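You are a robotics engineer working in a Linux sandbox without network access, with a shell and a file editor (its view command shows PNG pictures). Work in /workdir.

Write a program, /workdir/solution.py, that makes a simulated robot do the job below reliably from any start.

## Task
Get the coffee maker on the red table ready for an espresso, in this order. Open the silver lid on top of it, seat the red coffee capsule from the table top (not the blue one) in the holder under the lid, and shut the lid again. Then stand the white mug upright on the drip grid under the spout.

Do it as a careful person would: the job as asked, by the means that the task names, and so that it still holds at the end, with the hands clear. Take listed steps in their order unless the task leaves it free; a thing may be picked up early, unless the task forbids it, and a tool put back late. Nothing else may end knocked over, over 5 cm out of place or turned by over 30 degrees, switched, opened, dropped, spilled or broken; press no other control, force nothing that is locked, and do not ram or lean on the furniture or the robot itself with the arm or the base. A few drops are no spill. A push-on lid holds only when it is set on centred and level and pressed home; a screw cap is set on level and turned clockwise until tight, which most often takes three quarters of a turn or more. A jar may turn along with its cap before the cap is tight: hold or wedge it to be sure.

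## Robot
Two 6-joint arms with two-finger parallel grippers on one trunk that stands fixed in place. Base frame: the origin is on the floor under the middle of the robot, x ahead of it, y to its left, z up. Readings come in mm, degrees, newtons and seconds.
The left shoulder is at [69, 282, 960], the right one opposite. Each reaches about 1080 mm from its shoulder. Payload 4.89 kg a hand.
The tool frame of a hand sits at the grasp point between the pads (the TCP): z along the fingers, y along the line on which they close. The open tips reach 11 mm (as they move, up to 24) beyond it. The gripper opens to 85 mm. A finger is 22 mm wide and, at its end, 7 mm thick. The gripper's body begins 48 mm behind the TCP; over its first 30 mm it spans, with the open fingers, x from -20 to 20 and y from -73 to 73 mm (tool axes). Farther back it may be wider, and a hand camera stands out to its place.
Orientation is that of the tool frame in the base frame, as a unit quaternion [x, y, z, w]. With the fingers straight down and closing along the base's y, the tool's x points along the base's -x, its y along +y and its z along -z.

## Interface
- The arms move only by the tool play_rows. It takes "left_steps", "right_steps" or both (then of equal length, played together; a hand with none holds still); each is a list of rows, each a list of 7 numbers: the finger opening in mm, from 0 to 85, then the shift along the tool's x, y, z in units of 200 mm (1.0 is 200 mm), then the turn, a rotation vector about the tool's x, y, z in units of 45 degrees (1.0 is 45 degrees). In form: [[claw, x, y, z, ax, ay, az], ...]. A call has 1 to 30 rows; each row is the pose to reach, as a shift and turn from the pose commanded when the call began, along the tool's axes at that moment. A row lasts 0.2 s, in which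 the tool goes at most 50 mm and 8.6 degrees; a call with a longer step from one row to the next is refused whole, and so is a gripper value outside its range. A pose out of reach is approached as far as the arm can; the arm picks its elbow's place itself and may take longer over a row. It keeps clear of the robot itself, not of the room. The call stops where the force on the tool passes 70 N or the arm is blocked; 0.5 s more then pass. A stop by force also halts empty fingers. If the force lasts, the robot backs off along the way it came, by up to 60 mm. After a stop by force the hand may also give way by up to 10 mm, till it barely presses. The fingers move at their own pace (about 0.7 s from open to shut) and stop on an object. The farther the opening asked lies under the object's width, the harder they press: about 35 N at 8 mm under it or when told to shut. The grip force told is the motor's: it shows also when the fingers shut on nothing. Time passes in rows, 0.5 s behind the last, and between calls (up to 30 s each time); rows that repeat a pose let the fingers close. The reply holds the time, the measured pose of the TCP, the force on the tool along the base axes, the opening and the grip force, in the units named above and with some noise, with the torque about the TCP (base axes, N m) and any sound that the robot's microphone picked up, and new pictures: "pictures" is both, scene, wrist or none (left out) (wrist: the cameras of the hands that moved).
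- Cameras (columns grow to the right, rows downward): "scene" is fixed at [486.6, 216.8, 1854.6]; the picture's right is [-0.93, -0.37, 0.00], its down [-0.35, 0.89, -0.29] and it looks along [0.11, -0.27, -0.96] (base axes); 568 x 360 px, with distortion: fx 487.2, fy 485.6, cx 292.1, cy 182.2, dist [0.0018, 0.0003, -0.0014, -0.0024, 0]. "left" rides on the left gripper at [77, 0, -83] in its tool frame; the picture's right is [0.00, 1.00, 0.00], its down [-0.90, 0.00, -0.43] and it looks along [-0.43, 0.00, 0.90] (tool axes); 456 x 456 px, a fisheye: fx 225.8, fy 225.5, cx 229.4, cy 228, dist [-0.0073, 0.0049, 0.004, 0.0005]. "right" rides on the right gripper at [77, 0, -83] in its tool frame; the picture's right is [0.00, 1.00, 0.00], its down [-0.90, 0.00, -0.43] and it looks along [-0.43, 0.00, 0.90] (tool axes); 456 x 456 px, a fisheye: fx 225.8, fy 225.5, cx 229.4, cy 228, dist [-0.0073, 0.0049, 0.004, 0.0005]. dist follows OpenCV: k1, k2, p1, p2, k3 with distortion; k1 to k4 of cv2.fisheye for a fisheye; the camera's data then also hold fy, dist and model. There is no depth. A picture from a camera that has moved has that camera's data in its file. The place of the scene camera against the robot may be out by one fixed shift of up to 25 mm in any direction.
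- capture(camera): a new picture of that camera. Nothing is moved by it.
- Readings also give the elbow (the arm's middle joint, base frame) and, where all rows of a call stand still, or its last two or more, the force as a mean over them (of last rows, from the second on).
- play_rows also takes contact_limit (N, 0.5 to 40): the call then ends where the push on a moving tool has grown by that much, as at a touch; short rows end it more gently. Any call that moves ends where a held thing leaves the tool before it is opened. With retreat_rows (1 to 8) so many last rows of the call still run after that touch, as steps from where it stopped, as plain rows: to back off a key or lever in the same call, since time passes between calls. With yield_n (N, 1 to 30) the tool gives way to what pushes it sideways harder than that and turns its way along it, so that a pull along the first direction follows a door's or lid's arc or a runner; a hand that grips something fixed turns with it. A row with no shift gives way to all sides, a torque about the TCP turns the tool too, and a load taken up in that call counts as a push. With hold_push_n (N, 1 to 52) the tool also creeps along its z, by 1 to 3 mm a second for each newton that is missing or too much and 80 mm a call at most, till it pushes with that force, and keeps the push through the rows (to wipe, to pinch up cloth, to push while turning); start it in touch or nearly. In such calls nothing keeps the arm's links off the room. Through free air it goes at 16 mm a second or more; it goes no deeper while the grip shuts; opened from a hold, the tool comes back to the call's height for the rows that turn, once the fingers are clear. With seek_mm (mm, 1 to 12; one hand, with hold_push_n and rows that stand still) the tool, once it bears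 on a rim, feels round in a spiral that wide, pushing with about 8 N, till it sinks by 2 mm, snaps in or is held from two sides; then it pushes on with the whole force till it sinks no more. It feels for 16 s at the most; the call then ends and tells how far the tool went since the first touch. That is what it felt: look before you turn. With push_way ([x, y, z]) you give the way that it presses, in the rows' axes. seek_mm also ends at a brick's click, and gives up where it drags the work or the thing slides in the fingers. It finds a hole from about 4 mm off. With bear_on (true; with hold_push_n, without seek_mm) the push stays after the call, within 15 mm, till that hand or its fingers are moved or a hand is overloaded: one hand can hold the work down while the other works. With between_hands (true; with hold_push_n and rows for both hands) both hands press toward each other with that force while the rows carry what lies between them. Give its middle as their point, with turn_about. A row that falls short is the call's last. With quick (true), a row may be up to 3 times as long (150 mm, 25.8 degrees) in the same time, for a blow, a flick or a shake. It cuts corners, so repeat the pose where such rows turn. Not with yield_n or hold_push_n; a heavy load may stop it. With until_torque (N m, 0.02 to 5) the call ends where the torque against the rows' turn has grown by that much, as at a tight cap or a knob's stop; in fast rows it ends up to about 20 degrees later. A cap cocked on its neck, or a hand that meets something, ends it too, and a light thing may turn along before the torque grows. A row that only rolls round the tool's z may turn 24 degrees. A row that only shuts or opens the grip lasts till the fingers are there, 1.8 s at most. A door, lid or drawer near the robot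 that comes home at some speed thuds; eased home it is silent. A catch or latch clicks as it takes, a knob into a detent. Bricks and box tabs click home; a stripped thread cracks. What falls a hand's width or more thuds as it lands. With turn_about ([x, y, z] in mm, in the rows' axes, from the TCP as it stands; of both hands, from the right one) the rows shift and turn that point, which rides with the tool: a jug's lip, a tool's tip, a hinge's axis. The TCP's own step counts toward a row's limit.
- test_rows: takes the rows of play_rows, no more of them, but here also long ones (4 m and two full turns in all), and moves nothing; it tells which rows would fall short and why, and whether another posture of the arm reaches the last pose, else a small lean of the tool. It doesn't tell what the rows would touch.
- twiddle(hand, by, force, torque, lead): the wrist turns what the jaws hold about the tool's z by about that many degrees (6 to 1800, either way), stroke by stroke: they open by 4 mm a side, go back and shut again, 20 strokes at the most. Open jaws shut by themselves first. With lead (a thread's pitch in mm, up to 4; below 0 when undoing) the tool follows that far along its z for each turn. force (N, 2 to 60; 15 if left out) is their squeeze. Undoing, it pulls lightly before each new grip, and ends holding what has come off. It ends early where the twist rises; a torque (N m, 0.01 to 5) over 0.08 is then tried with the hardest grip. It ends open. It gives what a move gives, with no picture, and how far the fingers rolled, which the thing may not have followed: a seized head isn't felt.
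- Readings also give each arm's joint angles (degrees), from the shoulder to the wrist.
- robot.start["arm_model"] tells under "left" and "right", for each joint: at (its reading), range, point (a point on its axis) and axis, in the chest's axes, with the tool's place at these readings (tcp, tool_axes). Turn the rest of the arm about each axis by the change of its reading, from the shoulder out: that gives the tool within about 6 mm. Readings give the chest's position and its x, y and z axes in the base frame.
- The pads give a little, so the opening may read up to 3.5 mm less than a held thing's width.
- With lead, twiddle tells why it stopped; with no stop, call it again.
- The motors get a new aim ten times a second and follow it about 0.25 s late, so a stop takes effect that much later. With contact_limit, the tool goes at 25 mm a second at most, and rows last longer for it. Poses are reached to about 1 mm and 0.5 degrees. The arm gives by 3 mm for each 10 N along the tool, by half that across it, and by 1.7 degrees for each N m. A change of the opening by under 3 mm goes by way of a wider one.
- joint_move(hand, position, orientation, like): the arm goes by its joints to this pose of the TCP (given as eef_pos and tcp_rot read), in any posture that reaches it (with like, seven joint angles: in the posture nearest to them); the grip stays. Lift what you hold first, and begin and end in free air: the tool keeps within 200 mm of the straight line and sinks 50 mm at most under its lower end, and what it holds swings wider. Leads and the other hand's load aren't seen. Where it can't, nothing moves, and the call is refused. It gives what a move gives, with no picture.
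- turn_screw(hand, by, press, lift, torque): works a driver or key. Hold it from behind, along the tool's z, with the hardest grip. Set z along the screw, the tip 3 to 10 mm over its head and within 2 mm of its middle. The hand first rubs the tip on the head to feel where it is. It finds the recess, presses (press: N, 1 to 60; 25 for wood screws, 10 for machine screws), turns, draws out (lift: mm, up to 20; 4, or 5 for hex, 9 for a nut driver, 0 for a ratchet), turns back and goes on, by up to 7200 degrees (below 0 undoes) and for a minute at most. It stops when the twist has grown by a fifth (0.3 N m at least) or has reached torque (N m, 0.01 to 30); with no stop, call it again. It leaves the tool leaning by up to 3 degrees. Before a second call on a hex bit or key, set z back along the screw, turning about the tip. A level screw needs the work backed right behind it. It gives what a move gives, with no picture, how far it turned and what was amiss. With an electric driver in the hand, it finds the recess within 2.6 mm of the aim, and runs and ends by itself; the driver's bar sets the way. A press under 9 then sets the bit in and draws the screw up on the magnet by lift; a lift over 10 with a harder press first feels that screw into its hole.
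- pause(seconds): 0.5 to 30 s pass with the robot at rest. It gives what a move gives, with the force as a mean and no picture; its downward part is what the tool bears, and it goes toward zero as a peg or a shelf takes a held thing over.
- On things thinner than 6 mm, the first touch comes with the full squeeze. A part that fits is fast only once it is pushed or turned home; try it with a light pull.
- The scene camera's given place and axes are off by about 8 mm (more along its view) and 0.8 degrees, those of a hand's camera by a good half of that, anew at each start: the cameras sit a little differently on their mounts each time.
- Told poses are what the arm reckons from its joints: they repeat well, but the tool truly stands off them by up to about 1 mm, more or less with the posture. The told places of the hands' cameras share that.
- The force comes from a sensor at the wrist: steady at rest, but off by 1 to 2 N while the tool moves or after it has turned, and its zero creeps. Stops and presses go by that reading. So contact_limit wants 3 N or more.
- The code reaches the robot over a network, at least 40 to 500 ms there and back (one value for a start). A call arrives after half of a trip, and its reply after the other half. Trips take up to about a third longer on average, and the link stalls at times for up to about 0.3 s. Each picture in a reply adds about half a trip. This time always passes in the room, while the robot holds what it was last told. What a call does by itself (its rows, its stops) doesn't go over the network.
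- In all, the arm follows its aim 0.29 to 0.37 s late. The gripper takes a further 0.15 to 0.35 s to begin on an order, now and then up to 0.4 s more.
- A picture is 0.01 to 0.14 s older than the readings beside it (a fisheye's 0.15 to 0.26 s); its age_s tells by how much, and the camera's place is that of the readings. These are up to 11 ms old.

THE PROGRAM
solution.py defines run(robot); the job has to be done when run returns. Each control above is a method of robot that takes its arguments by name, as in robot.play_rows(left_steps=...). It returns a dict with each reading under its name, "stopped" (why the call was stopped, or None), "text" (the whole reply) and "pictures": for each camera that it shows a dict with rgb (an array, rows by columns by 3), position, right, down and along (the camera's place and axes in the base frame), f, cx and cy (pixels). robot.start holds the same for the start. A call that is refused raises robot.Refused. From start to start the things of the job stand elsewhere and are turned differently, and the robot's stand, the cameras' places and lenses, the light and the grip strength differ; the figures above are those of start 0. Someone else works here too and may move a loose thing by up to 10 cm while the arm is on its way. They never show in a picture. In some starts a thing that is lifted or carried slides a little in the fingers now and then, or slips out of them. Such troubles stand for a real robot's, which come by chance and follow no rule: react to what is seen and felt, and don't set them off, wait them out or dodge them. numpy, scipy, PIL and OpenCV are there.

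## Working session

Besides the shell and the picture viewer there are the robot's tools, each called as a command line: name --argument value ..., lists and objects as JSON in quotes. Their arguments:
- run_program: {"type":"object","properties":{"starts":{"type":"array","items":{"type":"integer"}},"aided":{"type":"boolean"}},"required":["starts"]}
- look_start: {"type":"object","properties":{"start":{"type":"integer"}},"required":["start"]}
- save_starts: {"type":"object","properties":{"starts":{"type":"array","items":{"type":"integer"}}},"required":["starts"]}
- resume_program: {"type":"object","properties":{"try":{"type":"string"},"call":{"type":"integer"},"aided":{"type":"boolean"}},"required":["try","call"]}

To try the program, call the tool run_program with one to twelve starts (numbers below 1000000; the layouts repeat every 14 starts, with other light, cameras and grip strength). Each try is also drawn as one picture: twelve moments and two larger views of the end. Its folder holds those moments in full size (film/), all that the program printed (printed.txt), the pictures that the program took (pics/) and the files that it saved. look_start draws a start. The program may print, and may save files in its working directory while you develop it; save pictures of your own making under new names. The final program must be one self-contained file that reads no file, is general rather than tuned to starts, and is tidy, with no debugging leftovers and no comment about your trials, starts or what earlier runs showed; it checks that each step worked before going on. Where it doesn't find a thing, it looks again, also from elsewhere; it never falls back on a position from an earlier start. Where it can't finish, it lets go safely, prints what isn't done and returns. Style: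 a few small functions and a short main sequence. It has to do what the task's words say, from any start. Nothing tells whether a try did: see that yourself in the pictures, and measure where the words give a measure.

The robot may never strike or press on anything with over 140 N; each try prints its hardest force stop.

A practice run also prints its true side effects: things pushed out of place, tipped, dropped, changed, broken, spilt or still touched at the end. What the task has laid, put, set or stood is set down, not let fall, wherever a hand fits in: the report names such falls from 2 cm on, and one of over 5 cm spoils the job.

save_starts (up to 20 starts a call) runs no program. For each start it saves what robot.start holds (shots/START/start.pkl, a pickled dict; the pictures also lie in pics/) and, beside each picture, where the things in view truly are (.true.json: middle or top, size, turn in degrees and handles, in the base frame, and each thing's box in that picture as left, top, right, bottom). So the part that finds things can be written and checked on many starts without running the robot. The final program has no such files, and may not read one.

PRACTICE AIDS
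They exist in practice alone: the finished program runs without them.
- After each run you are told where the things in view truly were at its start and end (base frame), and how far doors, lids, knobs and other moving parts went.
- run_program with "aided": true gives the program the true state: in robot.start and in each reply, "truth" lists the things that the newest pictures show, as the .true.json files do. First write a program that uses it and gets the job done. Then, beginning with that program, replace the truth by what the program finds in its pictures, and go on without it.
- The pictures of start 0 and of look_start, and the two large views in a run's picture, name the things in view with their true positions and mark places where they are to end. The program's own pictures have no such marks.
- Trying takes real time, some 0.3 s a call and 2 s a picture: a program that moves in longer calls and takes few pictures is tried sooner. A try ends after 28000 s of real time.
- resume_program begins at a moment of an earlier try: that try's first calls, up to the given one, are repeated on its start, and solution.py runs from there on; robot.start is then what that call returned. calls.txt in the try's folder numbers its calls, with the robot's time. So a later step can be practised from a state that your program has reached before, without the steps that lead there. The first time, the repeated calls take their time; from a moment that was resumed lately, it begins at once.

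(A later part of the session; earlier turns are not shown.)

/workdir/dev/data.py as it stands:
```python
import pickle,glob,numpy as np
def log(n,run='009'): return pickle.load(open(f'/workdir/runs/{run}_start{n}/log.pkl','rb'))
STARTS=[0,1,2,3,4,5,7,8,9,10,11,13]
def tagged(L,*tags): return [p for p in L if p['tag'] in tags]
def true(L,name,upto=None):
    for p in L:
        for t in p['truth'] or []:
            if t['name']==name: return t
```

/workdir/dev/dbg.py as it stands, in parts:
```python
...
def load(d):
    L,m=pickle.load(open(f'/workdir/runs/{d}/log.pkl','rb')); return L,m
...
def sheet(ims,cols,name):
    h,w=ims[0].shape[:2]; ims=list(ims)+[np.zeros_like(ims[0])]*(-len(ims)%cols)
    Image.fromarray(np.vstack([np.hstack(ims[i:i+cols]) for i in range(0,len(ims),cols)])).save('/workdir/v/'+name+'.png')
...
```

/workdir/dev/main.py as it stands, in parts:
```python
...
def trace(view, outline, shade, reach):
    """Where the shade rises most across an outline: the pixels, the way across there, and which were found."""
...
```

View /workdir/runs/012_start8/film.png

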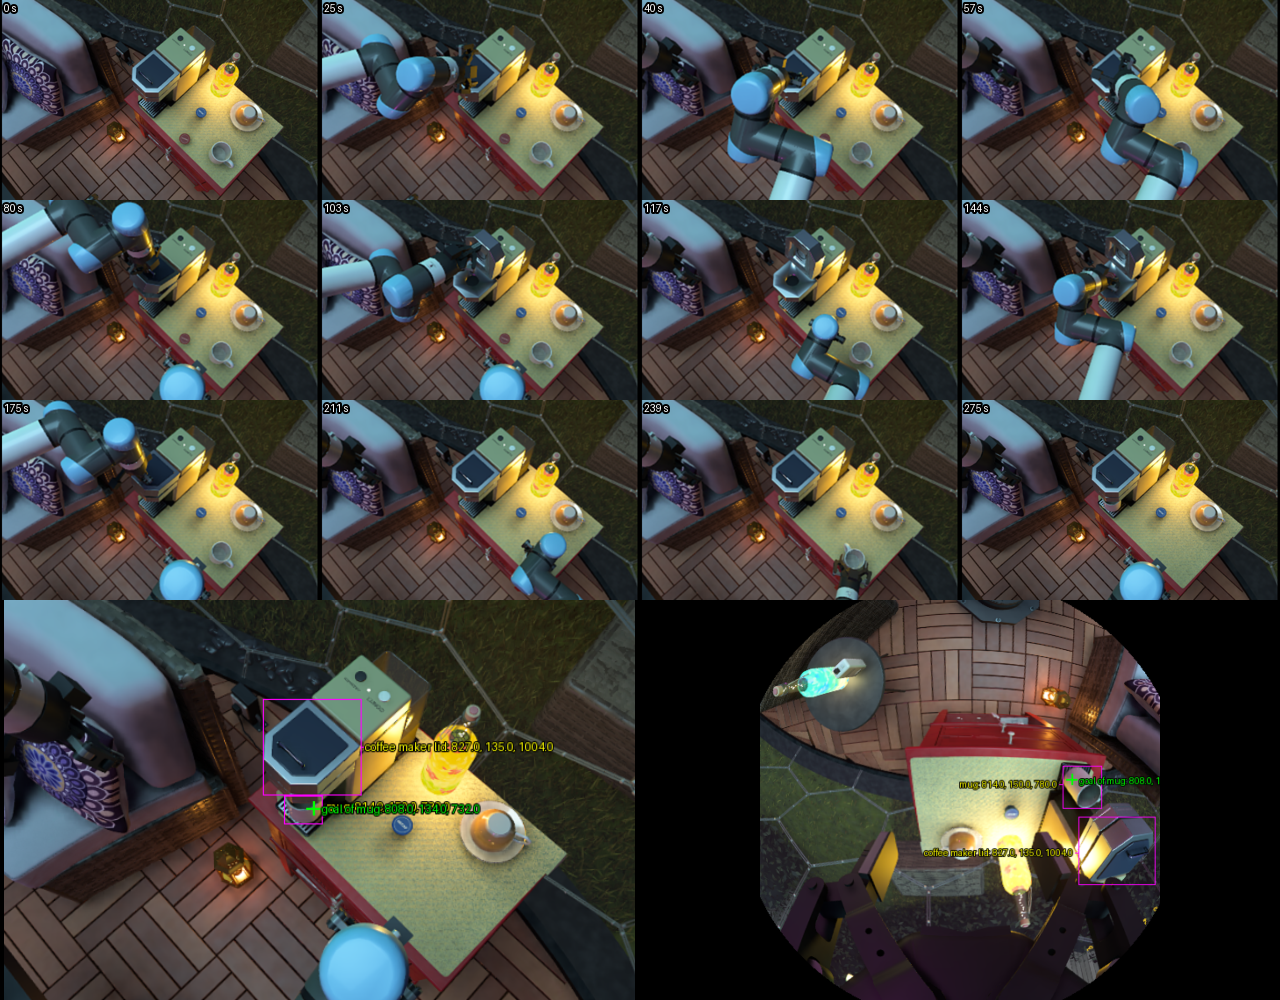

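run_program --starts '[15,16,17,18,19,21,23,24,25,26,27,28]' --aided true

```text
start 15: the program ran to its end; ended at 379 s after 144 calls; force stops 0; side effects: none; picture: runs/013_start15/film.png
truly, at the start (base frame, mm): coffee maker lid middle [828.0, 135.0, 1003.0], turned to -0.0 degrees (shut 0.0, open 100.0); coffee capsule middle [855.0, -34.0, 734.0], turned -95.0 degrees; mug middle [850.0, -275.0, 769.0], turned -164.0 degrees; coffee maker cup stand top [808.0, 134.0, 732.0], turned -90.0 degrees
truly, at the end (base frame, mm): coffee maker lid middle [827.0, 135.0, 1004.0], turned to 0.9 degrees (shut 0.0, open 100.0); mug middle [815.0, 150.0, 780.0], turned 68.0 degrees; coffee maker cup stand top [806.0, 149.0, 732.0], turned -93.0 degrees
truly, parts that move: coffee maker lid turns from 0 (shut) to 100 (open) degrees: -0 at the start, -0 to 97.4 on the way, 0.9 at the end; lungo button slides from 0 (shut) to 2 (open) mm: -0 at the start, -0 to -0 on the way, -0 at the end; espresso button slides from 0 (shut) to 2 (open) mm: -0 at the start, -0 to -0 on the way, -0 at the end; yellow bottle lamp button slides from 0 (shut) to 2 (open) mm: -0 at the start, -0 to -0 on the way, -0 at the end; upper red drawer slides from 0 (shut) to 240 (open) mm: 0 at the start, 0 to 0 on the way, 0 at the end; lower red drawer slides from 0 (shut) to 240 (open) mm: 0 at the start, 0 to 0 on the way, 0 at the end; repeller button slides from 0 (shut) to 2 (open) mm: -0 at the start, -0 to -0 on the way, -0 at the end
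cal [ 0.3 -0.2 -0.9 -0.2] | red [ -39. -169.] [ 0.6 -0.5] | lid 1.2 True [ 0.3 -0.2 -0.8 -0.1] 1.0 | mug [ -27. -404.] [-0.1  0.5] h -165 -164.0 |   move right [ -86.5 -380.2 -201.2  -65.     0.     0. ] off [-0.4 -0.6 10.8] gap 78.5 F [-0.2, 0.3, 0.3] guard 5 stopped in row 1 (right hand): the force on the tool changed by as much as was asked; the commanded pose now lies on the row's line, as far along as the tool got held [ 9.1 13.7 53.1] tilt 0 | mug [ -85. -382.] [0.3 0.2] h 69 66.0 |   move right [-107.8  -79.1 -201.8   25.    62.     0. ] off [-18.1 -76.8   1.2] gap 79.7 F [0.1, 1.1, 0.3] guard 6 stopped in row 3 (right hand): the force on the tool changed by as much as was asked; the commanded pose now lies on the row's line, as far along as the tool got held [44.  16.6 26.6] tilt 2 |   move right [ -86.2 -383.1 -202.4   24.    62.     0. ] off [ 1.3  0.3 13.6] gap 78.0 F [-0.4, -

start 16: the program ran to its end; ended at 249 s after 104 calls; force stops 0; side effects: none; picture: runs/013_start16/film.png
truly, at the start (base frame, mm): coffee maker lid middle [778.0, 185.0, 1003.0], turned to -0.0 degrees (shut 0.0, open 100.0); coffee capsule middle [735.0, -10.0, 734.0], turned 95.0 degrees; mug middle [762.0, -219.0, 769.0], turned -14.0 degrees; coffee maker cup stand top [758.0, 184.0, 732.0], turned -90.0 degrees
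truly, at the end (base frame, mm): coffee maker lid middle [777.0, 185.0, 1004.0], turned to 0.9 degrees (shut 0.0, open 100.0); mug middle [765.0, 200.0, 780.0], turned 67.0 degrees
truly, parts that move: coffee maker lid turns from 0 (shut) to 100 (open) degrees: -0 at the start, -0 to 97.1 on the way, 0.9 at the end; espresso button slides from 0 (shut) to 2 (open) mm: -0 at the start, -0 to -0 on the way, -0 at the end; lungo button slides from 0 (shut) to 2 (open) mm: -0 at the start, -0 to -0 on the way, -0 at the end; yellow bottle lamp button slides from 0 (shut) to 2 (open) mm: -0 at the start, -0 to -0 on the way, -0 at the end; upper red drawer slides from 0 (shut) to 240 (open) mm: 0 at the start, 0 to 0 on the way, 0 at the end; lower red drawer slides from 0 (shut) to 240 (open) mm: 0 at the start, 0 to 0 on the way, 0 at the end
cal [ 0.1 -0.1 -0.5 -0.3] | red [-108. -196.] [ 1.1 -0.1] | lid 0.9 True [ 0.1 -0.2 -0.6 -0.2] 0.9 | mug [ -98. -400.] [1.2 0.2] h -18 -14.0 | mug [ -86. -379.] [0.6 0.1] h 78 73.0

start 17: the program ran to its end; ended at 338 s after 142 calls; force stops 0; side effects: none; picture: runs/013_start17/film.png
truly, at the start (base frame, mm): coffee maker lid middle [728.0, 135.0, 1003.0], turned to -0.0 degrees (shut 0.0, open 100.0); coffee capsule middle [750.0, -3.0, 734.0], turned -158.0 degrees; mug middle [807.0, -211.0, 769.0], turned -119.0 degrees; coffee maker cup stand top [708.0, 134.0, 732.0], turned -90.0 degrees
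truly, at the end (base frame, mm): coffee maker lid middle [727.0, 135.0, 1004.0], turned to 0.9 degrees (shut 0.0, open 100.0); mug middle [715.0, 150.0, 780.0], turned 68.0 degrees
truly, parts that move: coffee maker lid turns from 0 (shut) to 100 (open) degrees: -0 at the start, -0 to 96.5 on the way, 0.9 at the end; lungo button slides from 0 (shut) to 2 (open) mm: -0 at the start, -0 to -0 on the way, -0 at the end; espresso button slides from 0 (shut) to 2 (open) mm: -0 at the start, -0 to -0 on the way, -0 at the end; yellow bottle lamp button slides from 0 (shut) to 2 (open) mm: -0 at the start, -0 to -0 on the way, -0 at the end; upper red drawer slides from 0 (shut) to 240 (open) mm: 0 at the start, 0 to 0 on the way, 0 at the end; lower red drawer slides from 0 (shut) to 240 (open) mm: 0 at the start, 0 to 0 on the way, 0 at the end; repeller button slides from 0 (shut) to 2 (open) mm: -0 at the start, -0 to -0 on the way, -0 at the end
cal [-1.2 -0.1  1.9  0.1] | red [ -45. -138.] [-0.5  0.2] | lid 0.8 True [-1.4 -0.3  2.   0.1] 0.9 | mug [  21. -330.] [-0.5  0.2] h -120 -119.0 | mug [ -88. -330.] [-0.8  0.8] h 75 72.0 |   move right [-107.5  -83.  -202.1   25.    62.     0. ] off [-17.8 -80.7   0.9] gap 78.0 F [1.4, -0.5, 1.8] guard 6 stopped in row 3 (right hand): the force on the tool changed by as much as was asked; the commanded pose now lies on the row's line, as far along as the tool got held [45.9 13.7 32.7] tilt 1 |   move right [ -91.  -330.2 -201.2   30.    62.     0. ] off [-0.5  1.1 14.8] gap 78.0 F [0.1, 1.4, 1.3] guard 5 stopped in row 1 (right hand): the force on the tool changed by as much as was asked; the commanded pose now lies on the row's line, as far along as the tool got held [45.9 13.5 32.7] tilt 0 | mug [ -95. -331.] [-0.7  0.7] h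 84 81.0 | mug [ -87. -331.] [-0.9  0.4] h 69 67.0

start 18: the program ran to its end; ended at 288 s after 104 calls; force stops 0; side effects: none; picture: runs/013_start18/film.png
truly, at the start (base frame, mm): coffee maker lid middle [778.0, 185.0, 1003.0], turned to -0.0 degrees (shut 0.0, open 100.0); coffee capsule middle [753.0, 41.0, 734.0], turned -47.0 degrees; mug middle [849.0, -184.0, 770.0], turned -50.0 degrees; coffee maker cup stand top [758.0, 184.0, 732.0], turned -90.0 degrees
truly, at the end (base frame, mm): coffee maker lid middle [777.0, 185.0, 1004.0], turned to 0.9 degrees (shut 0.0, open 100.0); mug middle [764.0, 200.0, 780.0], turned 67.0 degrees; coffee maker cup stand top [758.0, 184.0, 732.0], turned -90.0 degrees
truly, parts that move: coffee maker lid turns from 0 (shut) to 100 (open) degrees: -0 at the start, -0 to 97.1 on the way, 0.9 at the end; lungo button slides from 0 (shut) to 2 (open) mm: -0 at the start, -0 to -0 on the way, -0 at the end; espresso button slides from 0 (shut) to 2 (open) mm: -0 at the start, -0 to -0 on the way, -0 at the end; yellow bottle lamp button slides from 0 (shut) to 2 (open) mm: -0 at the start, -0 to -0 on the way, -0 at the end; upper red drawer slides from 0 (shut) to 240 (open) mm: 0 at the start, 0 to 0 on the way, 0 at the end; lower red drawer slides from 0 (shut) to 240 (open) mm: 0 at the start, 0 to 0 on the way, 0 at the end
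cal [-0.9 -0.1  0.8  0. ] | red [ -92. -144.] [-0.7  0.2] | lid 1.3 True [-1.4 -0.4  0.8  0.1] 0.9 | mug [  -7. -354.] [-0.   0.9] h -51 -50.0 | mug [ -87. -350.] [-0.4  0.8] h 75 71.0

start 19: the program ran to its end; ended at 268 s after 119 calls; force stops 0; side effects: none; picture: runs/013_start19/film.png
truly, at the start (base frame, mm): coffee maker lid middle [728.0, 135.0, 1003.0], turned to -0.0 degrees (shut 0.0, open 100.0); coffee capsule middle [733.0, 7.0, 734.0], turned 109.0 degrees; mug middle [747.0, -208.0, 769.0], turned 57.0 degrees; coffee maker cup stand top [708.0, 134.0, 732.0], turned -90.0 degrees
truly, at the end (base frame, mm): coffee maker lid middle [728.0, 135.0, 1004.0], turned to 0.9 degrees (shut 0.0, open 100.0); mug middle [715.0, 150.0, 780.0], turned 65.0 degrees
truly, parts that move: coffee maker lid turns from 0 (shut) to 100 (open) degrees: -0 at the start, -0 to 97.3 on the way, 0.9 at the end; lungo button slides from 0 (shut) to 2 (open) mm: -0 at the start, -0 to -0 on the way, -0 at the end; espresso button slides from 0 (shut) to 2 (open) mm: -0 at the start, -0 to -0 on the way, -0 at the end; yellow bottle lamp button slides from 0 (shut) to 2 (open) mm: -0 at the start, -0 to -0 on the way, -0 at the end; upper red drawer slides from 0 (shut) to 240 (open) mm: 0 at the start, 0 to 0 on the way, 0 at the end; lower red drawer slides from 0 (shut) to 240 (open) mm: 0 at the start, 0 to 0 on the way, 0 at the end
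cal [-0.  -0.5  0.6 -0.5] | red [ -60. -128.] [0.5 0.2] | red [ -65. -221.] [1.2 0.7] | lid 0.8 True [-0.3 -0.5  0.5 -0.5] 1.0 | mug [ -54. -358.] [0.3 0.4] h 63 57.0 | mug [ -87. -359.] [1.  0.1] h 69 64.0

start 21: the program ran to its end; ended at 340 s after 145 calls; force stops 0; side effects: none; picture: runs/013_start21/film.png
truly, at the start (base frame, mm): coffee maker lid middle [778.0, 185.0, 1003.0], turned to -0.0 degrees (shut 0.0, open 100.0); coffee capsule middle [752.0, -8.0, 734.0], turned 0.0 degrees; mug middle [805.0, -206.0, 769.0], turned -96.0 degrees; coffee maker cup stand top [758.0, 184.0, 732.0], turned -90.0 degrees
truly, at the end (base frame, mm): coffee maker lid middle [777.0, 185.0, 1004.0], turned to 0.9 degrees (shut 0.0, open 100.0); mug middle [764.0, 200.0, 780.0], turned 66.0 degrees
truly, parts that move: coffee maker lid turns from 0 (shut) to 100 (open) degrees: -0 at the start, -0 to 96.9 on the way, 0.9 at the end; lungo button slides from 0 (shut) to 2 (open) mm: -0 at the start, -0 to -0 on the way, -0 at the end; espresso button slides from 0 (shut) to 2 (open) mm: -0 at the start, -0 to -0 on the way, -0 at the end; yellow bottle lamp button slides from 0 (shut) to 2 (open) mm: -0 at the start, -0 to -0 on the way, -0 at the end; upper red drawer slides from 0 (shut) to 240 (open) mm: 0 at the start, 0 to 0 on the way, 0 at the end; lower red drawer slides from 0 (shut) to 240 (open) mm: 0 at the start, 0 to 0 on the way, 0 at the end; repeller button slides from 0 (shut) to 2 (open) mm: -0 at the start, -0 to -0 on the way, -0 at the end
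cal [-1.2 -0.3  1.6 -0.4] | red [ -91. -193.] [0.  0.7] | lid 0.7 True [-1.7 -0.6  1.6 -0.2] 0.9 | mug [ -35. -371.] [-0.   1.5] h -99 -96.0 | mug [ -88. -369.] [-0.2  1. ] h 78 73.0 |   move right [-106.5  -81.9 -201.6   25.    62.     0. ] off [-16.8 -79.6   1.4] gap 78.9 F [-0.9, 2.0, 2.1] guard 6 stopped in row 3 (right hand): the force on the tool changed by as much as was asked; the commanded pose now lies on the row's line, as far along as the tool got held [45.3 11.7 32.2] tilt 3 |   move right [ -88.6 -371.2 -202.1   33.    62.     0. ] off [ 1.6 -0.7 13.9] gap 78.9 F [1.0, 0.8, 0.9] guard 5 stopped in row 1 (right hand): the force on the tool changed by as much as was asked; the commanded pose now lies on the row's line, as far along as the tool got held [43.6 12.8 33.9] tilt 1 | mug [ -90. -372.] [-0.7  0.9] h 84 80.0 | mug [ -87. -369.] [-0.3  1.5] h 69 65.0

start 23: the program ran to its end; ended at 240 s after 103 calls; force stops 0; side effects: none; picture: runs/013_start23/film.png
truly, at the start (base frame, mm): coffee maker lid middle [778.0, 185.0, 1003.0], turned to -0.0 degrees (shut 0.0, open 100.0); coffee capsule middle [735.0, 45.0, 734.0], turned 34.0 degrees; mug middle [770.0, -104.0, 769.0], turned 3.0 degrees; coffee maker cup stand top [758.0, 184.0, 732.0], turned -90.0 degrees
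truly, at the end (base frame, mm): coffee maker lid middle [778.0, 185.0, 1004.0], turned to 0.9 degrees (shut 0.0, open 100.0); mug middle [765.0, 201.0, 780.0], turned 67.0 degrees; coffee maker cup stand top [758.0, 184.0, 732.0], turned -90.0 degrees
truly, parts that move: coffee maker lid turns from 0 (shut) to 100 (open) degrees: -0 at the start, -0 to 97.7 on the way, 0.9 at the end; espresso button slides from 0 (shut) to 2 (open) mm: -0 at the start, -0 to -0 on the way, -0 at the end; lungo button slides from 0 (shut) to 2 (open) mm: -0 at the start, -0 to -0 on the way, -0 at the end; yellow bottle lamp button slides from 0 (shut) to 2 (open) mm: -0 at the start, -0 to -0 on the way, -0 at the end; upper red drawer slides from 0 (shut) to 240 (open) mm: 0 at the start, 0 to 0 on the way, 0 at the end; lower red drawer slides from 0 (shut) to 240 (open) mm: 0 at the start, 0 to 0 on the way, 0 at the end
cal [ 0.2  0.7 -1.6 -0.4] | red [-108. -140.] [1.2 1.1] | lid 1.3 True [ 0.4  0.6 -1.6 -0.4] 0.9 | mug [ -91. -290.] [0.5 0.7] h 3 3.0 | mug [ -87. -291.] [0.  0.9] h 69 67.0

start 24: the program ran to its end; ended at 282 s after 105 calls; force stops 0; side effects: none; picture: runs/013_start24/film.png
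truly, at the start (base frame, mm): coffee maker lid middle [778.0, 135.0, 1003.0], turned to -0.0 degrees (shut 0.0, open 100.0); coffee capsule middle [751.0, 6.0, 734.0], turned -51.0 degrees; mug middle [830.0, -278.0, 770.0], turned 167.0 degrees; coffee maker cup stand top [758.0, 134.0, 732.0], turned -90.0 degrees
truly, at the end (base frame, mm): coffee maker lid middle [777.0, 135.0, 1004.0], turned to 0.9 degrees (shut 0.0, open 100.0); mug middle [763.0, 151.0, 780.0], turned 70.0 degrees; coffee maker cup stand top [758.0, 134.0, 732.0], turned -90.0 degrees
truly, parts that move: coffee maker lid turns from 0 (shut) to 100 (open) degrees: -0 at the start, -0 to 97 on the way, 0.9 at the end; lungo button slides from 0 (shut) to 2 (open) mm: -0 at the start, -0 to -0 on the way, -0 at the end; espresso button slides from 0 (shut) to 2 (open) mm: -0 at the start, -0 to -0 on the way, -0 at the end; yellow bottle lamp button slides from 0 (shut) to 2 (open) mm: -0 at the start, -0 to -0 on the way, -0 at the end; upper red drawer slides from 0 (shut) to 240 (open) mm: 0 at the start, 0 to 0 on the way, 0 at the end; lower red drawer slides from 0 (shut) to 240 (open) mm: 0 at the start, 0 to 0 on the way, 0 at the end
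cal [-0.8 -0.   0.4 -0.2] | red [ -93. -129.] [-0.5  0.3] | lid 1.1 True [-1.3 -0.2  0.4 -0.2] 0.9 | mug [   6. -416.] [0.3 1.1] h 165 167.0 | mug [ -87. -380.] [0.3 1.2] h 75 71.0

start 25: the program ran to its end; ended at 280 s after 121 calls; force stops 0; side effects: none; picture: runs/013_start25/film.png
truly, at the start (base frame, mm): coffee maker lid middle [728.0, 135.0, 1003.0], turned to -0.0 degrees (shut 0.0, open 100.0); coffee capsule middle [746.0, -37.0, 734.0], turned 177.0 degrees; mug middle [772.0, -275.0, 770.0], turned -63.0 degrees; coffee maker cup stand top [708.0, 134.0, 732.0], turned -90.0 degrees
truly, at the end (base frame, mm): coffee maker lid middle [728.0, 135.0, 1004.0], turned to 0.9 degrees (shut 0.0, open 100.0); mug middle [715.0, 150.0, 780.0], turned 65.0 degrees
truly, parts that move: coffee maker lid turns from 0 (shut) to 100 (open) degrees: -0 at the start, -0 to 97.1 on the way, 0.9 at the end; espresso button slides from 0 (shut) to 2 (open) mm: -0 at the start, -0 to -0 on the way, -0 at the end; lungo button slides from 0 (shut) to 2 (open) mm: -0 at the start, -0 to -0 on the way, -0 at the end; yellow bottle lamp button slides from 0 (shut) to 2 (open) mm: -0 at the start, -0 to -0 on the way, -0 at the end; upper red drawer slides from 0 (shut) to 240 (open) mm: 0 at the start, 0 to 0 on the way, 0 at the end; lower red drawer slides from 0 (shut) to 240 (open) mm: 0 at the start, 0 to 0 on the way, 0 at the end
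cal [ 0.1 -0.4 -0.  -0.5] | red [ -46. -172.] [1.5 0.2] | red [ -76. -225.] [1.3 0.4] | lid 0.7 True [-0.1 -1.1  0.  -0.3] 0.9 | mug [ -28. -392.] [1.2 0.6] h -66 -63.0 | mug [ -87. -380.] [1.4 0.7] h 78 74.0

start 26: the program ran to its end; ended at 283 s after 121 calls; force stops 0; side effects: none; picture: runs/013_start26/film.png
truly, at the start (base frame, mm): coffee maker lid middle [778.0, 135.0, 1003.0], turned to -0.0 degrees (shut 0.0, open 100.0); coffee capsule middle [792.0, -63.0, 734.0], turned -3.0 degrees; mug middle [846.0, -248.0, 770.0], turned -49.0 degrees; coffee maker cup stand top [758.0, 134.0, 732.0], turned -90.0 degrees
truly, at the end (base frame, mm): coffee maker lid middle [777.0, 135.0, 1004.0], turned to 0.9 degrees (shut 0.0, open 100.0); mug middle [763.0, 150.0, 780.0], turned 69.0 degrees; coffee maker cup stand top [758.0, 134.0, 732.0], turned -90.0 degrees
truly, parts that move: coffee maker lid turns from 0 (shut) to 100 (open) degrees: -0 at the start, -0 to 97.7 on the way, 0.9 at the end; espresso button slides from 0 (shut) to 2 (open) mm: -0 at the start, -0 to -0 on the way, -0 at the end; lungo button slides from 0 (shut) to 2 (open) mm: -0 at the start, -0 to -0 on the way, -0 at the end; yellow bottle lamp button slides from 0 (shut) to 2 (open) mm: -0 at the start, -0 to -0 on the way, -0 at the end; upper red drawer slides from 0 (shut) to 240 (open) mm: 0 at the start, 0 to 0 on the way, 0 at the end; lower red drawer slides from 0 (shut) to 240 (open) mm: 0 at the start, 0 to 0 on the way, 0 at the end
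cal [ 0.6 -0.3 -1.4 -0.3] | red [ -51. -198.] [ 1.1 -0.2] | red [ -82. -292.] [1.  0.4] | lid 1.1 True [ 0.4 -0.3 -1.4 -0.3] 0.9 | mug [  -8. -369.] [ 1.6 -0.4] h -51 -49.0 | mug [ -87. -369.] [ 0.6 -0.2] h 78 72.0

start 27: the program ran to its end; ended at 283 s after 103 calls; force stops 0; side effects: none; picture: runs/013_start27/film.png
truly, at the start (base frame, mm): coffee maker lid middle [728.0, 135.0, 1003.0], turned to -0.0 degrees (shut 0.0, open 100.0); coffee capsule middle [697.0, 9.0, 734.0], turned 41.0 degrees; mug middle [783.0, -163.0, 769.0], turned 39.0 degrees; coffee maker cup stand top [708.0, 134.0, 732.0], turned -90.0 degrees
truly, at the end (base frame, mm): coffee maker lid middle [727.0, 135.0, 1004.0], turned to 0.9 degrees (shut 0.0, open 100.0); mug middle [715.0, 151.0, 780.0], turned 68.0 degrees
truly, parts that move: coffee maker lid turns from 0 (shut) to 100 (open) degrees: -0 at the start, -0 to 97.3 on the way, 0.9 at the end; lungo button slides from 0 (shut) to 2 (open) mm: -0 at the start, -0 to -0 on the way, -0 at the end; espresso button slides from 0 (shut) to 2 (open) mm: -0 at the start, -0 to -0 on the way, -0 at the end; yellow bottle lamp button slides from 0 (shut) to 2 (open) mm: -0 at the start, -0 to -0 on the way, -0 at the end; upper red drawer slides from 0 (shut) to 240 (open) mm: 0 at the start, 0 to 0 on the way, 0 at the end; lower red drawer slides from 0 (shut) to 240 (open) mm: 0 at the start, 0 to 0 on the way, 0 at the end
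cal [-0.5  0.   0.1  0.1] | red [ -98. -126.] [-0.5  0.2] | lid 1.2 True [-0.9  0.1  0.1  0.2] 0.9 | mug [ -27. -308.] [-0.8  1. ] h 42 39.0 | mug [ -86. -310.] [-0.7  0.9] h 69 66.0

start 28: the program ran to its end; ended at 295 s after 104 calls; force stops 0; side effects: none; picture: runs/013_start28/film.png
truly, at the start (base frame, mm): coffee maker lid middle [728.0, 135.0, 1003.0], turned to -0.0 degrees (shut 0.0, open 100.0); coffee capsule middle [717.0, -11.0, 734.0], turned -49.0 degrees; mug middle [803.0, -152.0, 769.0], turned -140.0 degrees; coffee maker cup stand top [708.0, 134.0, 732.0], turned -90.0 degrees
truly, at the end (base frame, mm): coffee maker lid middle [727.0, 136.0, 1004.0], turned to 0.9 degrees (shut 0.0, open 100.0); mug middle [715.0, 150.0, 780.0], turned 67.0 degrees
truly, parts that move: coffee maker lid turns from 0 (shut) to 100 (open) degrees: -0 at the start, -0 to 96.7 on the way, 0.9 at the end; lungo button slides from 0 (shut) to 2 (open) mm: -0 at the start, -0 to -0 on the way, -0 at the end; espresso button slides from 0 (shut) to 2 (open) mm: -0 at the start, -0 to -0 on the way, -0 at the end; yellow bottle lamp button slides from 0 (shut) to 2 (open) mm: -0 at the start, -0 to -0 on the way, -0 at the end; upper red drawer slides from 0 (shut) to 240 (open) mm: 0 at the start, 0 to 0 on the way, 0 at the end; lower red drawer slides from 0 (shut) to 240 (open) mm: 0 at the start, 0 to 0 on the way, 0 at the end
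cal [-1.2  0.6  0.1  0.2] | red [ -79. -145.] [-1.4  0. ] | lid 1.5 True [-1.6 -0.3  0.1  0.1] 0.9 | mug [  21. -275.] [-1.5  1. ] h -141 -140.0 | mug [ -87. -280.] [-0.7  1. ] h 78 75.0
```

```bash
cd /workdir; cat > dev/tr.sh <<'E'
#!/bin/bash
sed -n "/$2/,\$p" /workdir/runs/$1/trace.txt | sed 's/stopped in row \([0-9]*\) (\(right\|left\) hand): the force on the tool changed by as much as was asked; the commanded pose now lies on the row.s line, as far along as the tool got/STOP \1/; s/ guard None//; s/  */ /g' | grep -v 'find blue' | grep -v 'find red.* no err' | cut -c1-190
E
chmod +x dev/tr.sh; dev/tr.sh 013_start15 'DONE shut'; echo; dev/tr.sh 013_start17 'DONE shut' | grep -E 'held|grip'; echo;  dev/tr.sh 013_start21 'DONE shut' | grep -E 'held|grip'
```

```text
 193 DONE shut the lid
 196 move right [-169.5 -289.9 41.7 0. 10. 0. ] off [0.3 0.1 0.1] gap 85.2 F [-0.9, 0.5, -0.9] 
 196 find mug [ -27.8 -404.9 -208. ] score 0.78 share 0.96 r 35.0 OK err [-0.4 -0. -1.3] pic 16
 196 clearest [ -27.8 -404.9 -93. 15. 12. 0. ] [ -27.8 -404.9 -93. 15. 12. 0. ] cost 0
 200 move right [ -27.5 -404.9 -92.9 15. 12. 0. ] off [0.3 0. 0.1] gap 85.2 F [-1.6, 1.2, -1.4] 
 200 find mug [ -27.5 -404.4 -208. ] score 0.80 share 0.92 r 36.2 OK err [-0.1 0.5 -1.3] pic 17
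 200 mug [ -27. -404.] [-0.1 0.5] h -165 -164.0
 200 clearest [ -27.5 -404.4 -170. 60. 0. 0. ] [ -87. -380. -170. -65. 0. 0.] cost 275
 204 move right [ -26.7 -404. -167.9 60. 0. 0. ] off [0.7 0.5 0.1] gap 85.2 F [-2.8, 2.4, -2.2] 
 206 move right [ -27.6 -405. -185.1 60. 0. 0. ] off [-0.2 -0.5 -0.1] gap 85.2 F [-0.5, 0.6, -0.2] guard 6 
 206 find mug [ -27.6 -403.9 -208. ] score 0.75 share 0.79 r 36.4 OK err [-0.2 1. -1.3] pic 18
 210 move right [ -27.3 -404.2 -219.6 60. 0. 0. ] off [0.1 0.3 0.4] gap 85.2 F [-0.5, -0.6, 0.3] guard 5 
 212 grip right 66 78.7
 214 move right [ -27.3 -404.3 -201. 60. 0. 0. ] off [0.1 0.2 1. ] gap 78.5 F [1.1, 0.2, 1.6] held [ 7.9 13. 53.3] tilt 0
 218 move right [ -87.8 -379.4 -201.3 11.4 0. 0. ] off [-0.8 0.6 0.7] gap 78.5 F [1.1, -1.3, 5.3] guard 12 held [ 8.6 13.4 52.9] tilt 0
 222 move right [ -86.1 -379.6 -201.5 -65. 0. 0. ] off [0.9 0.4 0.5] gap 78.5 F [3.7, 0.8, 7.2] guard 12 held [ 8.5 13.2 52.8] tilt 0
 224 move right [ -86.5 -380.2 -201.2 -65. 0. 0. ] off [-0.4 -0.6 10.8] gap 78.5 F [-0.2, 0.3, 0.3] guard 5 STOP 1 held [ 9.1 13.7 53.1] tilt 0
 225 grip right 85 85.2
 227 move right [ -86.4 -380.4 -131.2 -65. 0. 0. ] off [-0.1 -0. -0.2] gap 85.2 F [0.1, 0.1, 0.3] 
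 231 move right [-169.2 -289.6 41. 0. 10. 0. ] off [ 0.6 0.4 -0.6] gap 85.2 F [-1.8, 0.2, -2.3] 
 231 find mug [ -85.4 -382.6 -208. ] score 0.80 share 1.00 r 35.3 OK err [-0.3 -0.2 -1.3] pic 19
 231 clearest [ -85.4 -382.6 -93. 15. 12. 0. ] [ -85.4 -382.6 -93. 15. 12. 0. ] cost 0
 235 move right [ -84.9 -382. -93.1 15. 12. 0. ] off [ 0.4 0.6 -0.1] gap 85.2 F [-2.2, 1.0, -1.6] 
 235 find mug [ -84.8 -382.2 -208. ] score 0.76 share 0.94 r 36.2 OK err [ 0.3 0.2 -1.3] pic 20
 235 mug [ -85. -382.] [0.3 0.2] h 69 66.0
 239 move right [ -87.7 -383.1 -167.5 24. 62. 0. ] off [-0.2 0.3 0.5] gap 85.2 F [-1.5, -0.8, -2.2] 
 242 move right [ -87.7 -384.1 -189.2 24. 62. 0. ] off [-0.2 -0.7 -0.2] gap 85.2 F [0.1, -0.4, -0.3] guard 6 
 245 move right [ -87.2 -383.5 -224. 24. 62. 0. ] off [ 0.3 -0.1 0. ] gap 85.2 F [-0.4, 0.2, 0.4] guard 5 
 247 grip right 66 79.2
 254 move right [ -98.5 -253.4 -203. 24.5 62. 0. ] off [ 0.1 -0.5 0. ] gap 78.0 F [0.4, -0.7, -0.2] guard 10 held [41.9 13.7 30.3] tilt 0
 261 move right [-109.2 -122.2 -203.8 25. 62. 0. ] off [ 0.5 0.1 -0.8] gap 78.0 F [0.8, -2.0, -0.2] guard 10 held [42.3 13.7 29.9] tilt 0
 264 move right [-107.8 -79.1 -201.8 25. 62. 0. ] off [-18.1 -76.8 1.2] gap 79.7 F [0.1, 1.1, 0.3] guard 6 STOP 3 held [44. 16.6 26.6] tilt 2
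 271 move right [-101. -239.9 -200.4 24.5 62. 0. ] off [-1.4 1.1 2.6] gap 78.5 F [-0.3, 3.1, 8.5] guard 10 held [44. 16.5 27.8] tilt 2
 278 move right [ -86.7 -382.7 -200.1 24. 62. 0. ] off [0.8 0.7 2.9] gap 78.5 F [-0.7, 5.2, 14.9] guard 10 held [45.1 15.9 28.2] tilt 2
 280 move right [ -86.2 -383.1 -202.4 24. 62. 0. ] off [ 1.3 0.3 13.6] gap 78.0 F [-0.4, -0.6, 0.6] guard 5 STOP 1 held [44.4 14.5 26.8] tilt 0
 282 grip right 85 85.2
 283 grip right 85 85.2
 285 move right [-168.5 -421. -201.1 24. 62. 0. ] off [-0.2 -0.2 0.4] gap 85.2 F [1.0, -0.9, 0.5] 
 289 move right [-211.3 -58.4 -61.3 25. 25. 0. ] off [-1.3 -0.7 1.4] gap 85.2 F [-1.1, 0.2, 0.4] 
 292 move right [-164.4 -111.2 -62.7 55. 25. 0. ] off [ 0.4 -0.1 0. ] gap 85.2 F [-2.6, 1.5, -0.5] 
 296 move right [-168.8 -290. 41.6 0. 10. 0. ] off [1. 0. 0.] gap 85.2 F [-1.0, 0.5, 0.3] 
 296 find mug [ -93.2 -387.2 -208. ] score 0.77 share 0.98 r 35.3 OK err [-0.7 0.3 -1.3] pic 24
 296 clearest [ -93.2 -387.2 -93. 15. 12. 0. ] [ -93.2 -387.2 -93. 15. 12. 0. ] cost 0
 300 move right [ -92.8 -387.2 -92.9 15. 12. 0. ] off [0.3 0.1 0.1] gap 85.2 F [-1.8, 0.8, 0.7] 
 300 find mug [ -92.7 -387.3 -208. ] score 0.74 share 0.90 r 36.1 OK err [-0.2 0.3 -1.3] pic 25
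 300 mug [ -93. -387.] [-0.2 0.3] h 81 78.0
 300 clearest [ -92.7 -387.3 -170. 40. 0. 0. ] [ -87. -380. -170. 29. 0. 0.] cost 272
 304 move right [ -92.4 -386.8 -168.3 40. 0. 0. ] off [ 0.3 0.5 -0.3] gap 85.2 F [-2.7, 1.8, 0.0] 
 306 move right [ -92.7 -387.9 -184.5 40. 0. 0. ] off [-0. -0.6 0.5] gap 85.2 F [-0.2, 0.4, -1.0] guard 6 
 306 find mug [ -92.9 -386.9 -208. ] score 0.79 share 0.94 r 36.3 OK err [-0.4 0.6 -1.3] pic 26
 310 move right [ -92.5 -387.1 -221. 40. 0. 0. ] off [ 0.2 0.2 -1. ] gap 85.2 F [0.7, 0.1, 0.3] guard 5 
 312 grip right 66 79.2
 314 move right [ -92.9 -387.2 -202.4 40. 0. 0. ] off [-0.2 0.1 -0.4] gap 79.2 F [-0.4, -1.0, -3.1] held [-13.4 11. 32.9] tilt 0
 316 move right [ -86.4 -380.1 -201.6 29. 0. 0. ] off [ 0.6 -0.1 0.4] gap 79.2 F [0.5, 0.6, -2.8] guard 12 held [-13. 11.4 33.6] tilt 0
 318 move right [ -86.4 -380.2 -211.9 29. 0. 0. ] off [ 0. -0.1 0.1] gap 79.2 F [0.0, -0.3, -2.9] guard 5 held [-13.8 11.1 33.3] tilt 0
 320 move right [ -87. -380.1 -220.5 29. 0. 0. ] off [-0.6 -0. 9.5] gap 79.2 F [0.1, 0.7, -1.4] guard 4 STOP 7 held [-13.3 11. 32.8] tilt 0
 322 grip right 85 85.2
 324 move right [ -86.8 -380. -150.4 29. 0. 0. ] off [0.1 0.1 0. ] gap 85.2 F [0.4, -0.1, -0.2] 
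 327 move right [-170. -289.7 41.8 0. 10. 0. ] off [-0.2 0.3 0.2] gap 85.2 F [1.9, -1.5, 0.8] 
 327 find mug [ -88.1 -379.8 -208. ] score 0.76 share 1.00 r 35.6 OK err [-0.1 0.6 -1.3] pic 27
 327 clearest [ -88.1 -379.8 -93. 15. 12. 0. ] [ -88.1 -379.8 -93. 15. 12. 0. ] cost 0
 331 move right [ -88.5 -381. -93.5 15. 12. 0. ] off [-0.4 -1.3 -0.5] gap 85.2 F [0.7, -0.6, 0.5] 
 331 find mug [ -87.6 -379.1 -208. ] score 0.79 share 1.00 r 36.0 OK err [ 0.5 1.3 -1.3] pic 28
 331 mug [ -88. -379.] [0.5 1.3] h 69 66.0
 335 move right [ -90.1 -379.7 -167.2 24. 62. 0. ] off [0.2 0.7 0.8] gap 85.2 F [3.1, -2.5, 1.4] 
 337 move right [ -90.1 -380.6 -189.3 24. 62. 0. ] off [ 0.2 -0.2 -0.3] gap 85.2 F [0.7, 0.2, 1.3] guard 6 
 341 move right [ -90. -380. -224.2 24. 62. 0. ] off [ 0.3 0.4 -0.2] gap 85.2 F [-1.1, 0.0, -0.9] guard 5 
 342 grip right 66 79.2
 349 move right [-100.8 -251.2 -204. 24.5 62. 0. ] off [-0.8 0.1 -1. ] gap 79.2 F [0.6, 0.1, -3.5] guard 10 held [19.5 12. 27.6] tilt 0
 356 move right [-109.9 -122.7 -202.8 25. 62. 0. ] off [-0.2 -0.4 0.2] gap 79.2 F [-0.6, -0.4, -1.9] guard 10 held [19.5 12.4 28. ] tilt 0
 363 move right [ -90.1 -1.7 -202.3 25. 62. 0. ] off [-0.4 0.6 0.7] gap 79.2 F [0.2, 0.0, -3.2] guard 6 held [19.2 12.2 27.7] tilt 0
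 364 move right [ -90. -2.9 -204.8 25. 62. 0. ] off [-0.3 -0.6 0.2] gap 79.2 F [-0.2, 0.6, -2.0] guard 5 held [19.7 12.4 27.9] tilt 0
 367 move right [ -89. -2.3 -213.3 25. 62. 0. ] off [ 0.7 -0.1 9.7] gap 79.2 F [0.0, 0.0, -2.3] guard 4 STOP 8 held [19.2 12.2 27.5] tilt 0
 368 grip right 85 85.2
 369 grip right 85 85.2
 372 move right [-170.5 -40.9 -213.1 25. 62. 0. ] off [ 0. -0.5 0.2] gap 85.2 F [-0.2, 0.4, -0.7] 
 375 move right [-210.7 -57.9 -63. 25. 25. 0. ] off [-0.7 -0.2 -0.3] gap 85.2 F [-1.7, 1.6, -0.6] 
 375 find mug [ -86.4 -1.4 -197. ] score 0.72 share 0.77 r 35.0 OK err [ 0.6 0.3 -1.3] pic 30
 379 move right [-249.4 -329.3 100.2 0. 10. 0. ] off [0.6 0.7 0.2] gap 85.2 F [-1.1, 1.5, 0.6] 
 379 DONE stand the mug on the grid

 192 grip right 66 78.0
 193 move right [ 20. -329.8 -202.3 90. 0. 0. ] off [-0.7 -0. -0.3] gap 78.0 F [0.2, -0.3, -2.3] held [16.9 8.4 36.7] tilt 0
 200 move right [ -86.3 -329.9 -201.6 28.8 0. 0. ] off [0.7 0.1 0.4] gap 78.0 F [-1.8, 0.5, -4.1] guard 12 held [16.2 8.6 36.3] tilt 1
 205 move right [ -87.1 -330.1 -202.3 -80. 0. 0. ] off [-0.1 -0.1 -0.3] gap 78.0 F [-2.2, -0.7, -4.0] guard 12 held [15.6 8.5 36.6] tilt 0
 206 move right [ -87.2 -330.1 -211.7 -80. 0. 0. ] off [-0.1 0. 0.3] gap 78.0 F [0.2, 0.1, -2.7] guard 5 held [16.2 8.7 36.4] tilt 1
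 208 move right [ -86.8 -330.5 -219.9 -80. 0. 0. ] off [ 0.3 -0.4 10.1] gap 78.0 F [0.5, -0.2, -2.6] guard 4 STOP 7 held [16.1 8.2 37. ] tilt 0
 210 grip right 85 85.3
 229 grip right 66 79.3
 239 move right [-109.9 -122.2 -202.1 25. 62. 0. ] off [-0.2 0.1 0.9] gap 78.0 F [-0.6, -0.8, -0.2] guard 10 held [45.4 13.6 33.7] tilt 0
 242 move right [-107.5 -83. -202.1 25. 62. 0. ] off [-17.8 -80.7 0.9] gap 78.0 F [1.4, -0.5, 1.8] guard 6 STOP 3 held [45.9 13.7 32.7] tilt 1
 253 move right [ -91.5 -329.9 -201.4 30. 62. 0. ] off [-1. 1.4 1.6] gap 78.0 F [-0.4, 3.4, 8.6] guard 10 held [45.7 13.2 32.7] tilt 0
 254 move right [ -91. -330.2 -201.2 30. 62. 0. ] off [-0.5 1.1 14.8] gap 78.0 F [0.1, 1.4, 1.3] guard 5 STOP 1 held [45.9 13.5 32.7] tilt 0
 256 grip right 85 85.3
 257 grip right 85 85.3
 281 grip right 66 79.3
 282 move right [ -95.4 -331.6 -202.1 40. 0. 0. ] off [-0.4 -0.2 -0.1] gap 79.3 F [-0.8, 0.1, -3.9] held [-13.8 10.6 37. ] tilt 1
 284 move right [ -86.8 -330.4 -202.2 26. 0. 0. ] off [ 0.2 -0.4 -0.2] gap 79.3 F [-0.2, -0.6, -2.4] guard 12 held [-13.8 11. 36.8] tilt 0
 286 move right [ -86.8 -330.3 -211.5 26. 0. 0. ] off [0. 0.1 0.5] gap 79.3 F [0.8, 0.4, -2.7] guard 5 held [-13.4 11. 37.6] tilt 0
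 288 move right [ -86.9 -330.7 -220. 26. 0. 0. ] off [-0.1 -0.3 10. ] gap 79.3 F [0.0, 0.5, -1.9] guard 4 STOP 7 held [-14. 11.4 36.9] tilt 0
 289 grip right 85 85.3
 307 grip right 66 79.3
 317 move right [-109.7 -122.8 -201.9 25. 62. 0. ] off [-0. -0.5 1.1] gap 79.3 F [-0.1, 0.1, -3.1] guard 10 held [21.1 11.2 30.7] tilt 0
 324 move right [ -90.8 -2.2 -202.9 25. 62. 0. ] off [-1.1 0. 0.1] gap 79.3 F [0.1, 0.2, -3.5] guard 6 held [21.4 11.6 30.4] tilt 0
 325 move right [ -89.2 -2.1 -204.5 25. 62. 0. ] off [0.5 0.1 0.5] gap 79.3 F [-0.6, 0.2, -2.8] guard 5 held [20.7 11.3 30.4] tilt 0
 327 move right [ -89.1 -2.3 -213.4 25. 62. 0. ] off [ 0.6 -0.1 9.6] gap 79.3 F [1.1, 0.3, 0.1] guard 4 STOP 8 held [20.8 12. 30.3] tilt 1
 328 grip right 85 85.3
 329 grip right 85 85.3

 191 grip right 66 79.1
 192 move right [ -35.6 -371.2 -202.7 -80. 0. 0. ] off [-0.2 -0.1 -0.7] gap 79.1 F [0.1, 0.1, -3.5] held [-18.5 -4.8 36.1] tilt 1
 197 move right [ -86.6 -369.4 -201.4 -5.6 0. 0. ] off [0.4 0.6 0.6] gap 79.1 F [0.2, -0.5, -3.0] guard 12 held [-18.2 -5.5 36.1] tilt 0
 201 move right [ -87.2 -370.5 -201.5 89. 0. 0. ] off [-0.2 -0.5 0.5] gap 79.1 F [0.1, -0.7, -3.0] guard 12 held [-18. -5.6 36.1] tilt 0
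 203 move right [ -86.9 -370.6 -212.3 89. 0. 0. ] off [ 0.3 -0.1 -0.3] gap 79.1 F [0.0, -0.3, -2.8] guard 5 held [-18.1 -5.3 36.3] tilt 0
 205 move right [ -87.5 -370.3 -220.1 89. 0. 0. ] off [-0.3 0.2 9.9] gap 79.1 F [0.2, 0.3, -2.5] guard 4 STOP 7 held [-17.8 -4.9 36.5] tilt 0
 206 grip right 85 85.1
 226 grip right 66 79.1
 232 move right [-100.7 -241.2 -202.3 28.8 62. 0. ] off [-0.3 -0.7 0.7] gap 78.9 F [0.2, -2.0, 0.6] guard 10 held [43.2 12.2 34.4] tilt 0
 238 move right [-109.7 -121.8 -202.9 25. 62. 0. ] off [0.1 0.4 0.1] gap 78.9 F [0.7, -0.6, 0.4] guard 10 held [43.8 12. 34.2] tilt 0
 241 move right [-106.5 -81.9 -201.6 25. 62. 0. ] off [-16.8 -79.6 1.4] gap 78.9 F [-0.9, 2.0, 2.1] guard 6 STOP 3 held [45.3 11.7 32.2] tilt 3
 248 move right [-102.7 -240.2 -202.7 28.8 62. 0. ] off [-2.3 0.3 0.3] gap 78.9 F [-0.6, 2.6, 4.2] guard 10 held [42.9 12.1 34.2] tilt 0
 254 move right [ -88.8 -371.4 -202. 33. 62. 0. ] off [ 1.4 -0.9 1. ] gap 78.9 F [-0.1, 0.9, 1.1] guard 10 held [43.5 12.7 34.3] tilt 1
 256 move right [ -88.6 -371.2 -202.1 33. 62. 0. ] off [ 1.6 -0.7 13.9] gap 78.9 F [1.0, 0.8, 0.9] guard 5 STOP 1 held [43.6 12.8 33.9] tilt 1
 257 grip right 85 85.1
 258 grip right 85 85.1
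 282 grip right 66 79.1
 283 move right [ -89.7 -372.3 -202.3 40. 0. 0. ] off [ 0.3 0.2 -0.3] gap 79.1 F [0.3, 0.4, -3.2] held [-13.2 11.8 36.3] tilt 0
 285 move right [ -87. -370.5 -201.6 26. 0. 0. ] off [ 0. -0.5 0.4] gap 79.1 F [0.0, -0.2, -3.2] guard 12 held [-13.3 12.2 36.1] tilt 0
 287 move right [ -86.9 -370.1 -212.1 26. 0. 0. ] off [ 0.1 0.4 -0.1] gap 79.1 F [0.4, -0.1, -2.4] guard 5 held [-12.9 11.1 36.4] tilt 0
 288 move right [ -87. -370.3 -220. 26. 0. 0. ] off [-0. 0.2 10. ] gap 79.1 F [0.2, 0.1, -2.1] guard 4 STOP 7 held [-13.6 11. 36.6] tilt 0
 290 grip right 85 85.1
 307 grip right 66 79.1
 314 move right [ -99.9 -240. -204. 24.5 62. 0. ] off [ 0.4 0.6 -1. ] gap 79.1 F [-0.2, -0.7, -2.8] guard 10 held [21. 11.5 29.9] tilt 0
 320 move right [-109.9 -122.3 -203.4 25. 62. 0. ] off [-0.1 -0.1 -0.4] gap 79.1 F [0.2, 0.2, -3.2] guard 10 held [21.5 11.8 30.1] tilt 0
 326 move right [ -89.7 -2.7 -203.1 25. 62. 0. ] off [-0. -0.4 -0.1] gap 79.1 F [-0.1, -0.2, -2.9] guard 6 held [20.8 11.1 29.9] tilt 0
 328 move right [ -89.5 -2.7 -204.9 25. 62. 0. ] off [ 0.2 -0.4 0.1] gap 79.1 F [-0.2, 0.2, -2.7] guard 5 held [21.1 11.2 29.9] tilt 0
 330 move right [ -89.5 -1.9 -213.1 25. 62. 0. ] off [0.2 0.4 9.9] gap 79.1 F [0.3, 0.5, -1.9] guard 4 STOP 8 held [21.2 11.4 29.6] tilt 1
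 331 grip right 85 85.1
 332 grip right 85 85.1
```

```bash
cd /workdir/dev; cat > t23.py <<'E'
from dbg import *
for n in 15,17,21:
    L,m=load(f'013_start{n}')
    print(n,[(i,t.get('top') or t.get('centre'),t.get('yaw')) for i,p in enumerate(L) for t in (p['truth'] or []) if 'stand' in t['name'] or 'tray' in t['name']][::3])
print({t['name'] for p in L for t in p['truth'] or []})
L,m=load('013_start15')
sheet([L[i]['rgb'] for i in (18,22,23,24,29,30)],3,'a')
E
python3 t23.py; head -c 1500 ../runs/013_start15/calls.txt; grep -n "mean" -r ../runs/013_start15/calls.txt | head -3
```

```text
15 [(0, [808.0, 134.0, 732.0], -90.0), (3, [808.0, 134.0, 732.0], -90.0), (6, [808.0, 134.0, 732.0], -90.0), (9, [808.0, 134.0, 732.0], -90.0), (12, [808.0, 134.0, 732.0], -90.0), (15, [808.0, 134.0, 732.0], -90.0), (18, [808.0, 134.0, 732.0], -90.0), (21, [808.0, 134.0, 732.0], -90.0), (24, [806.0, 149.0, 732.0], -93.0), (27, [806.0, 149.0, 732.0], -93.0), (30, [806.0, 149.0, 732.0], -93.0)]
17 [(0, [708.0, 134.0, 732.0], -90.0), (3, [708.0, 134.0, 732.0], -90.0), (6, [708.0, 134.0, 732.0], -90.0), (11, [708.0, 134.0, 732.0], -90.0), (14, [708.0, 134.0, 732.0], -90.0), (17, [708.0, 134.0, 732.0], -90.0), (21, [708.0, 134.0, 732.0], -90.0), (24, [709.0, 142.0, 732.0], -90.0), (28, [709.0, 142.0, 732.0], -90.0)]
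21 [(0, [758.0, 184.0, 732.0], -90.0), (7, [758.0, 184.0, 732.0], -90.0), (12, [758.0, 184.0, 732.0], -90.0), (15, [758.0, 184.0, 732.0], -90.0), (19, [758.0, 184.0, 732.0], -90.0), (22, [757.0, 192.0, 732.0], -91.0), (25, [757.0, 192.0, 732.0], -91.0), (29, [757.0, 192.0, 732.0], -91.0)]
{'saucer', 'espresso button', 'coffee capsule', 'drip grid', 'capsule coffee maker', 'drip pan', 'coffee cup', 'coffee maker lid', 'yellow bottle lamp button', 'water tank', 'upper red drawer', 'capsule holder', 'mug', 'lungo button', 'coffee maker cup stand', 'woven table mat', 'yellow bottle lamp', 'lower red drawer'}
1 4.2 s play_rows
2 4.6 s capture
3 7.3 s play_rows
4 7.6 s capture
5 12.0 s play_rows
6 16.1 s play_rows
7 16.5 s capture
8 21.0 s play_rows
9 25.5 s play_rows
10 29.6 s play_rows
11 30.0 s capture
12 33.9 s play_rows
13 37.6 s play_rows
14 41.5 s play_rows
15 41.8 s capture
16 47.8 s play_rows
17 48.1 s capture
18 53.9 s play_rows
19 59.5 s play_rows
20 60.0 s capture
21 64.5 s play_rows
22 68.9 s play_rows
23 74.5 s play_rows
24 77.2 s play_rows
25 79.1 s play_rows
26 83.4 s play_rows
27 85.4 s play_rows
28 87.3 s play_rows
29 90.9 s play_rows
30 94.3 s play_rows
31 97.2 s play_rows
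32 106.5 s play_rows
33 109.5 s play_rows
34 111.4 s play_rows
35 111.8 s capture
36 114.8 s play_rows
37 117.3 s play_rows
38 117.7 s capture
39 118.3 s test_rows
40 121.6 s play_rows
41 121.9 s capture
42 122.6 s test_rows
43 125.4 s play_rows
44 129.4 s play_rows
45 129.8 s capture
46 133.2 s play_rows
47 134.8 s play_rows
48 137.5 s play_rows
49 141.1 s play_rows
50 149.2 s play_rows
51 151.2 s play_rows
52 153.4 s play_rows
53 155.4 s play_rows
54 157.2 s play_rows
55 159.1 s play_rows
56 161.2 s play_rows
57 161.6 s capture
58 165.1 s play_rows
59 168.7 s play_rows
60 172.2 s play_rows
61 182.1 s play_rows
62 185.9 s play_rows
63 187.9 s play_rows
64 189.6 s play_rows
65 190.0 s capture
66 193.0 s play_rows
67 195.5 s play_rows
68 195.9 s capture
69 196.5 s test_rows
70 199.5 s play_rows
71 199.8 s capture
72 200.5 s test_rows
73 204.1 s play_rows
74 206.2 s play_rows
75 206.7 s capture
7
```

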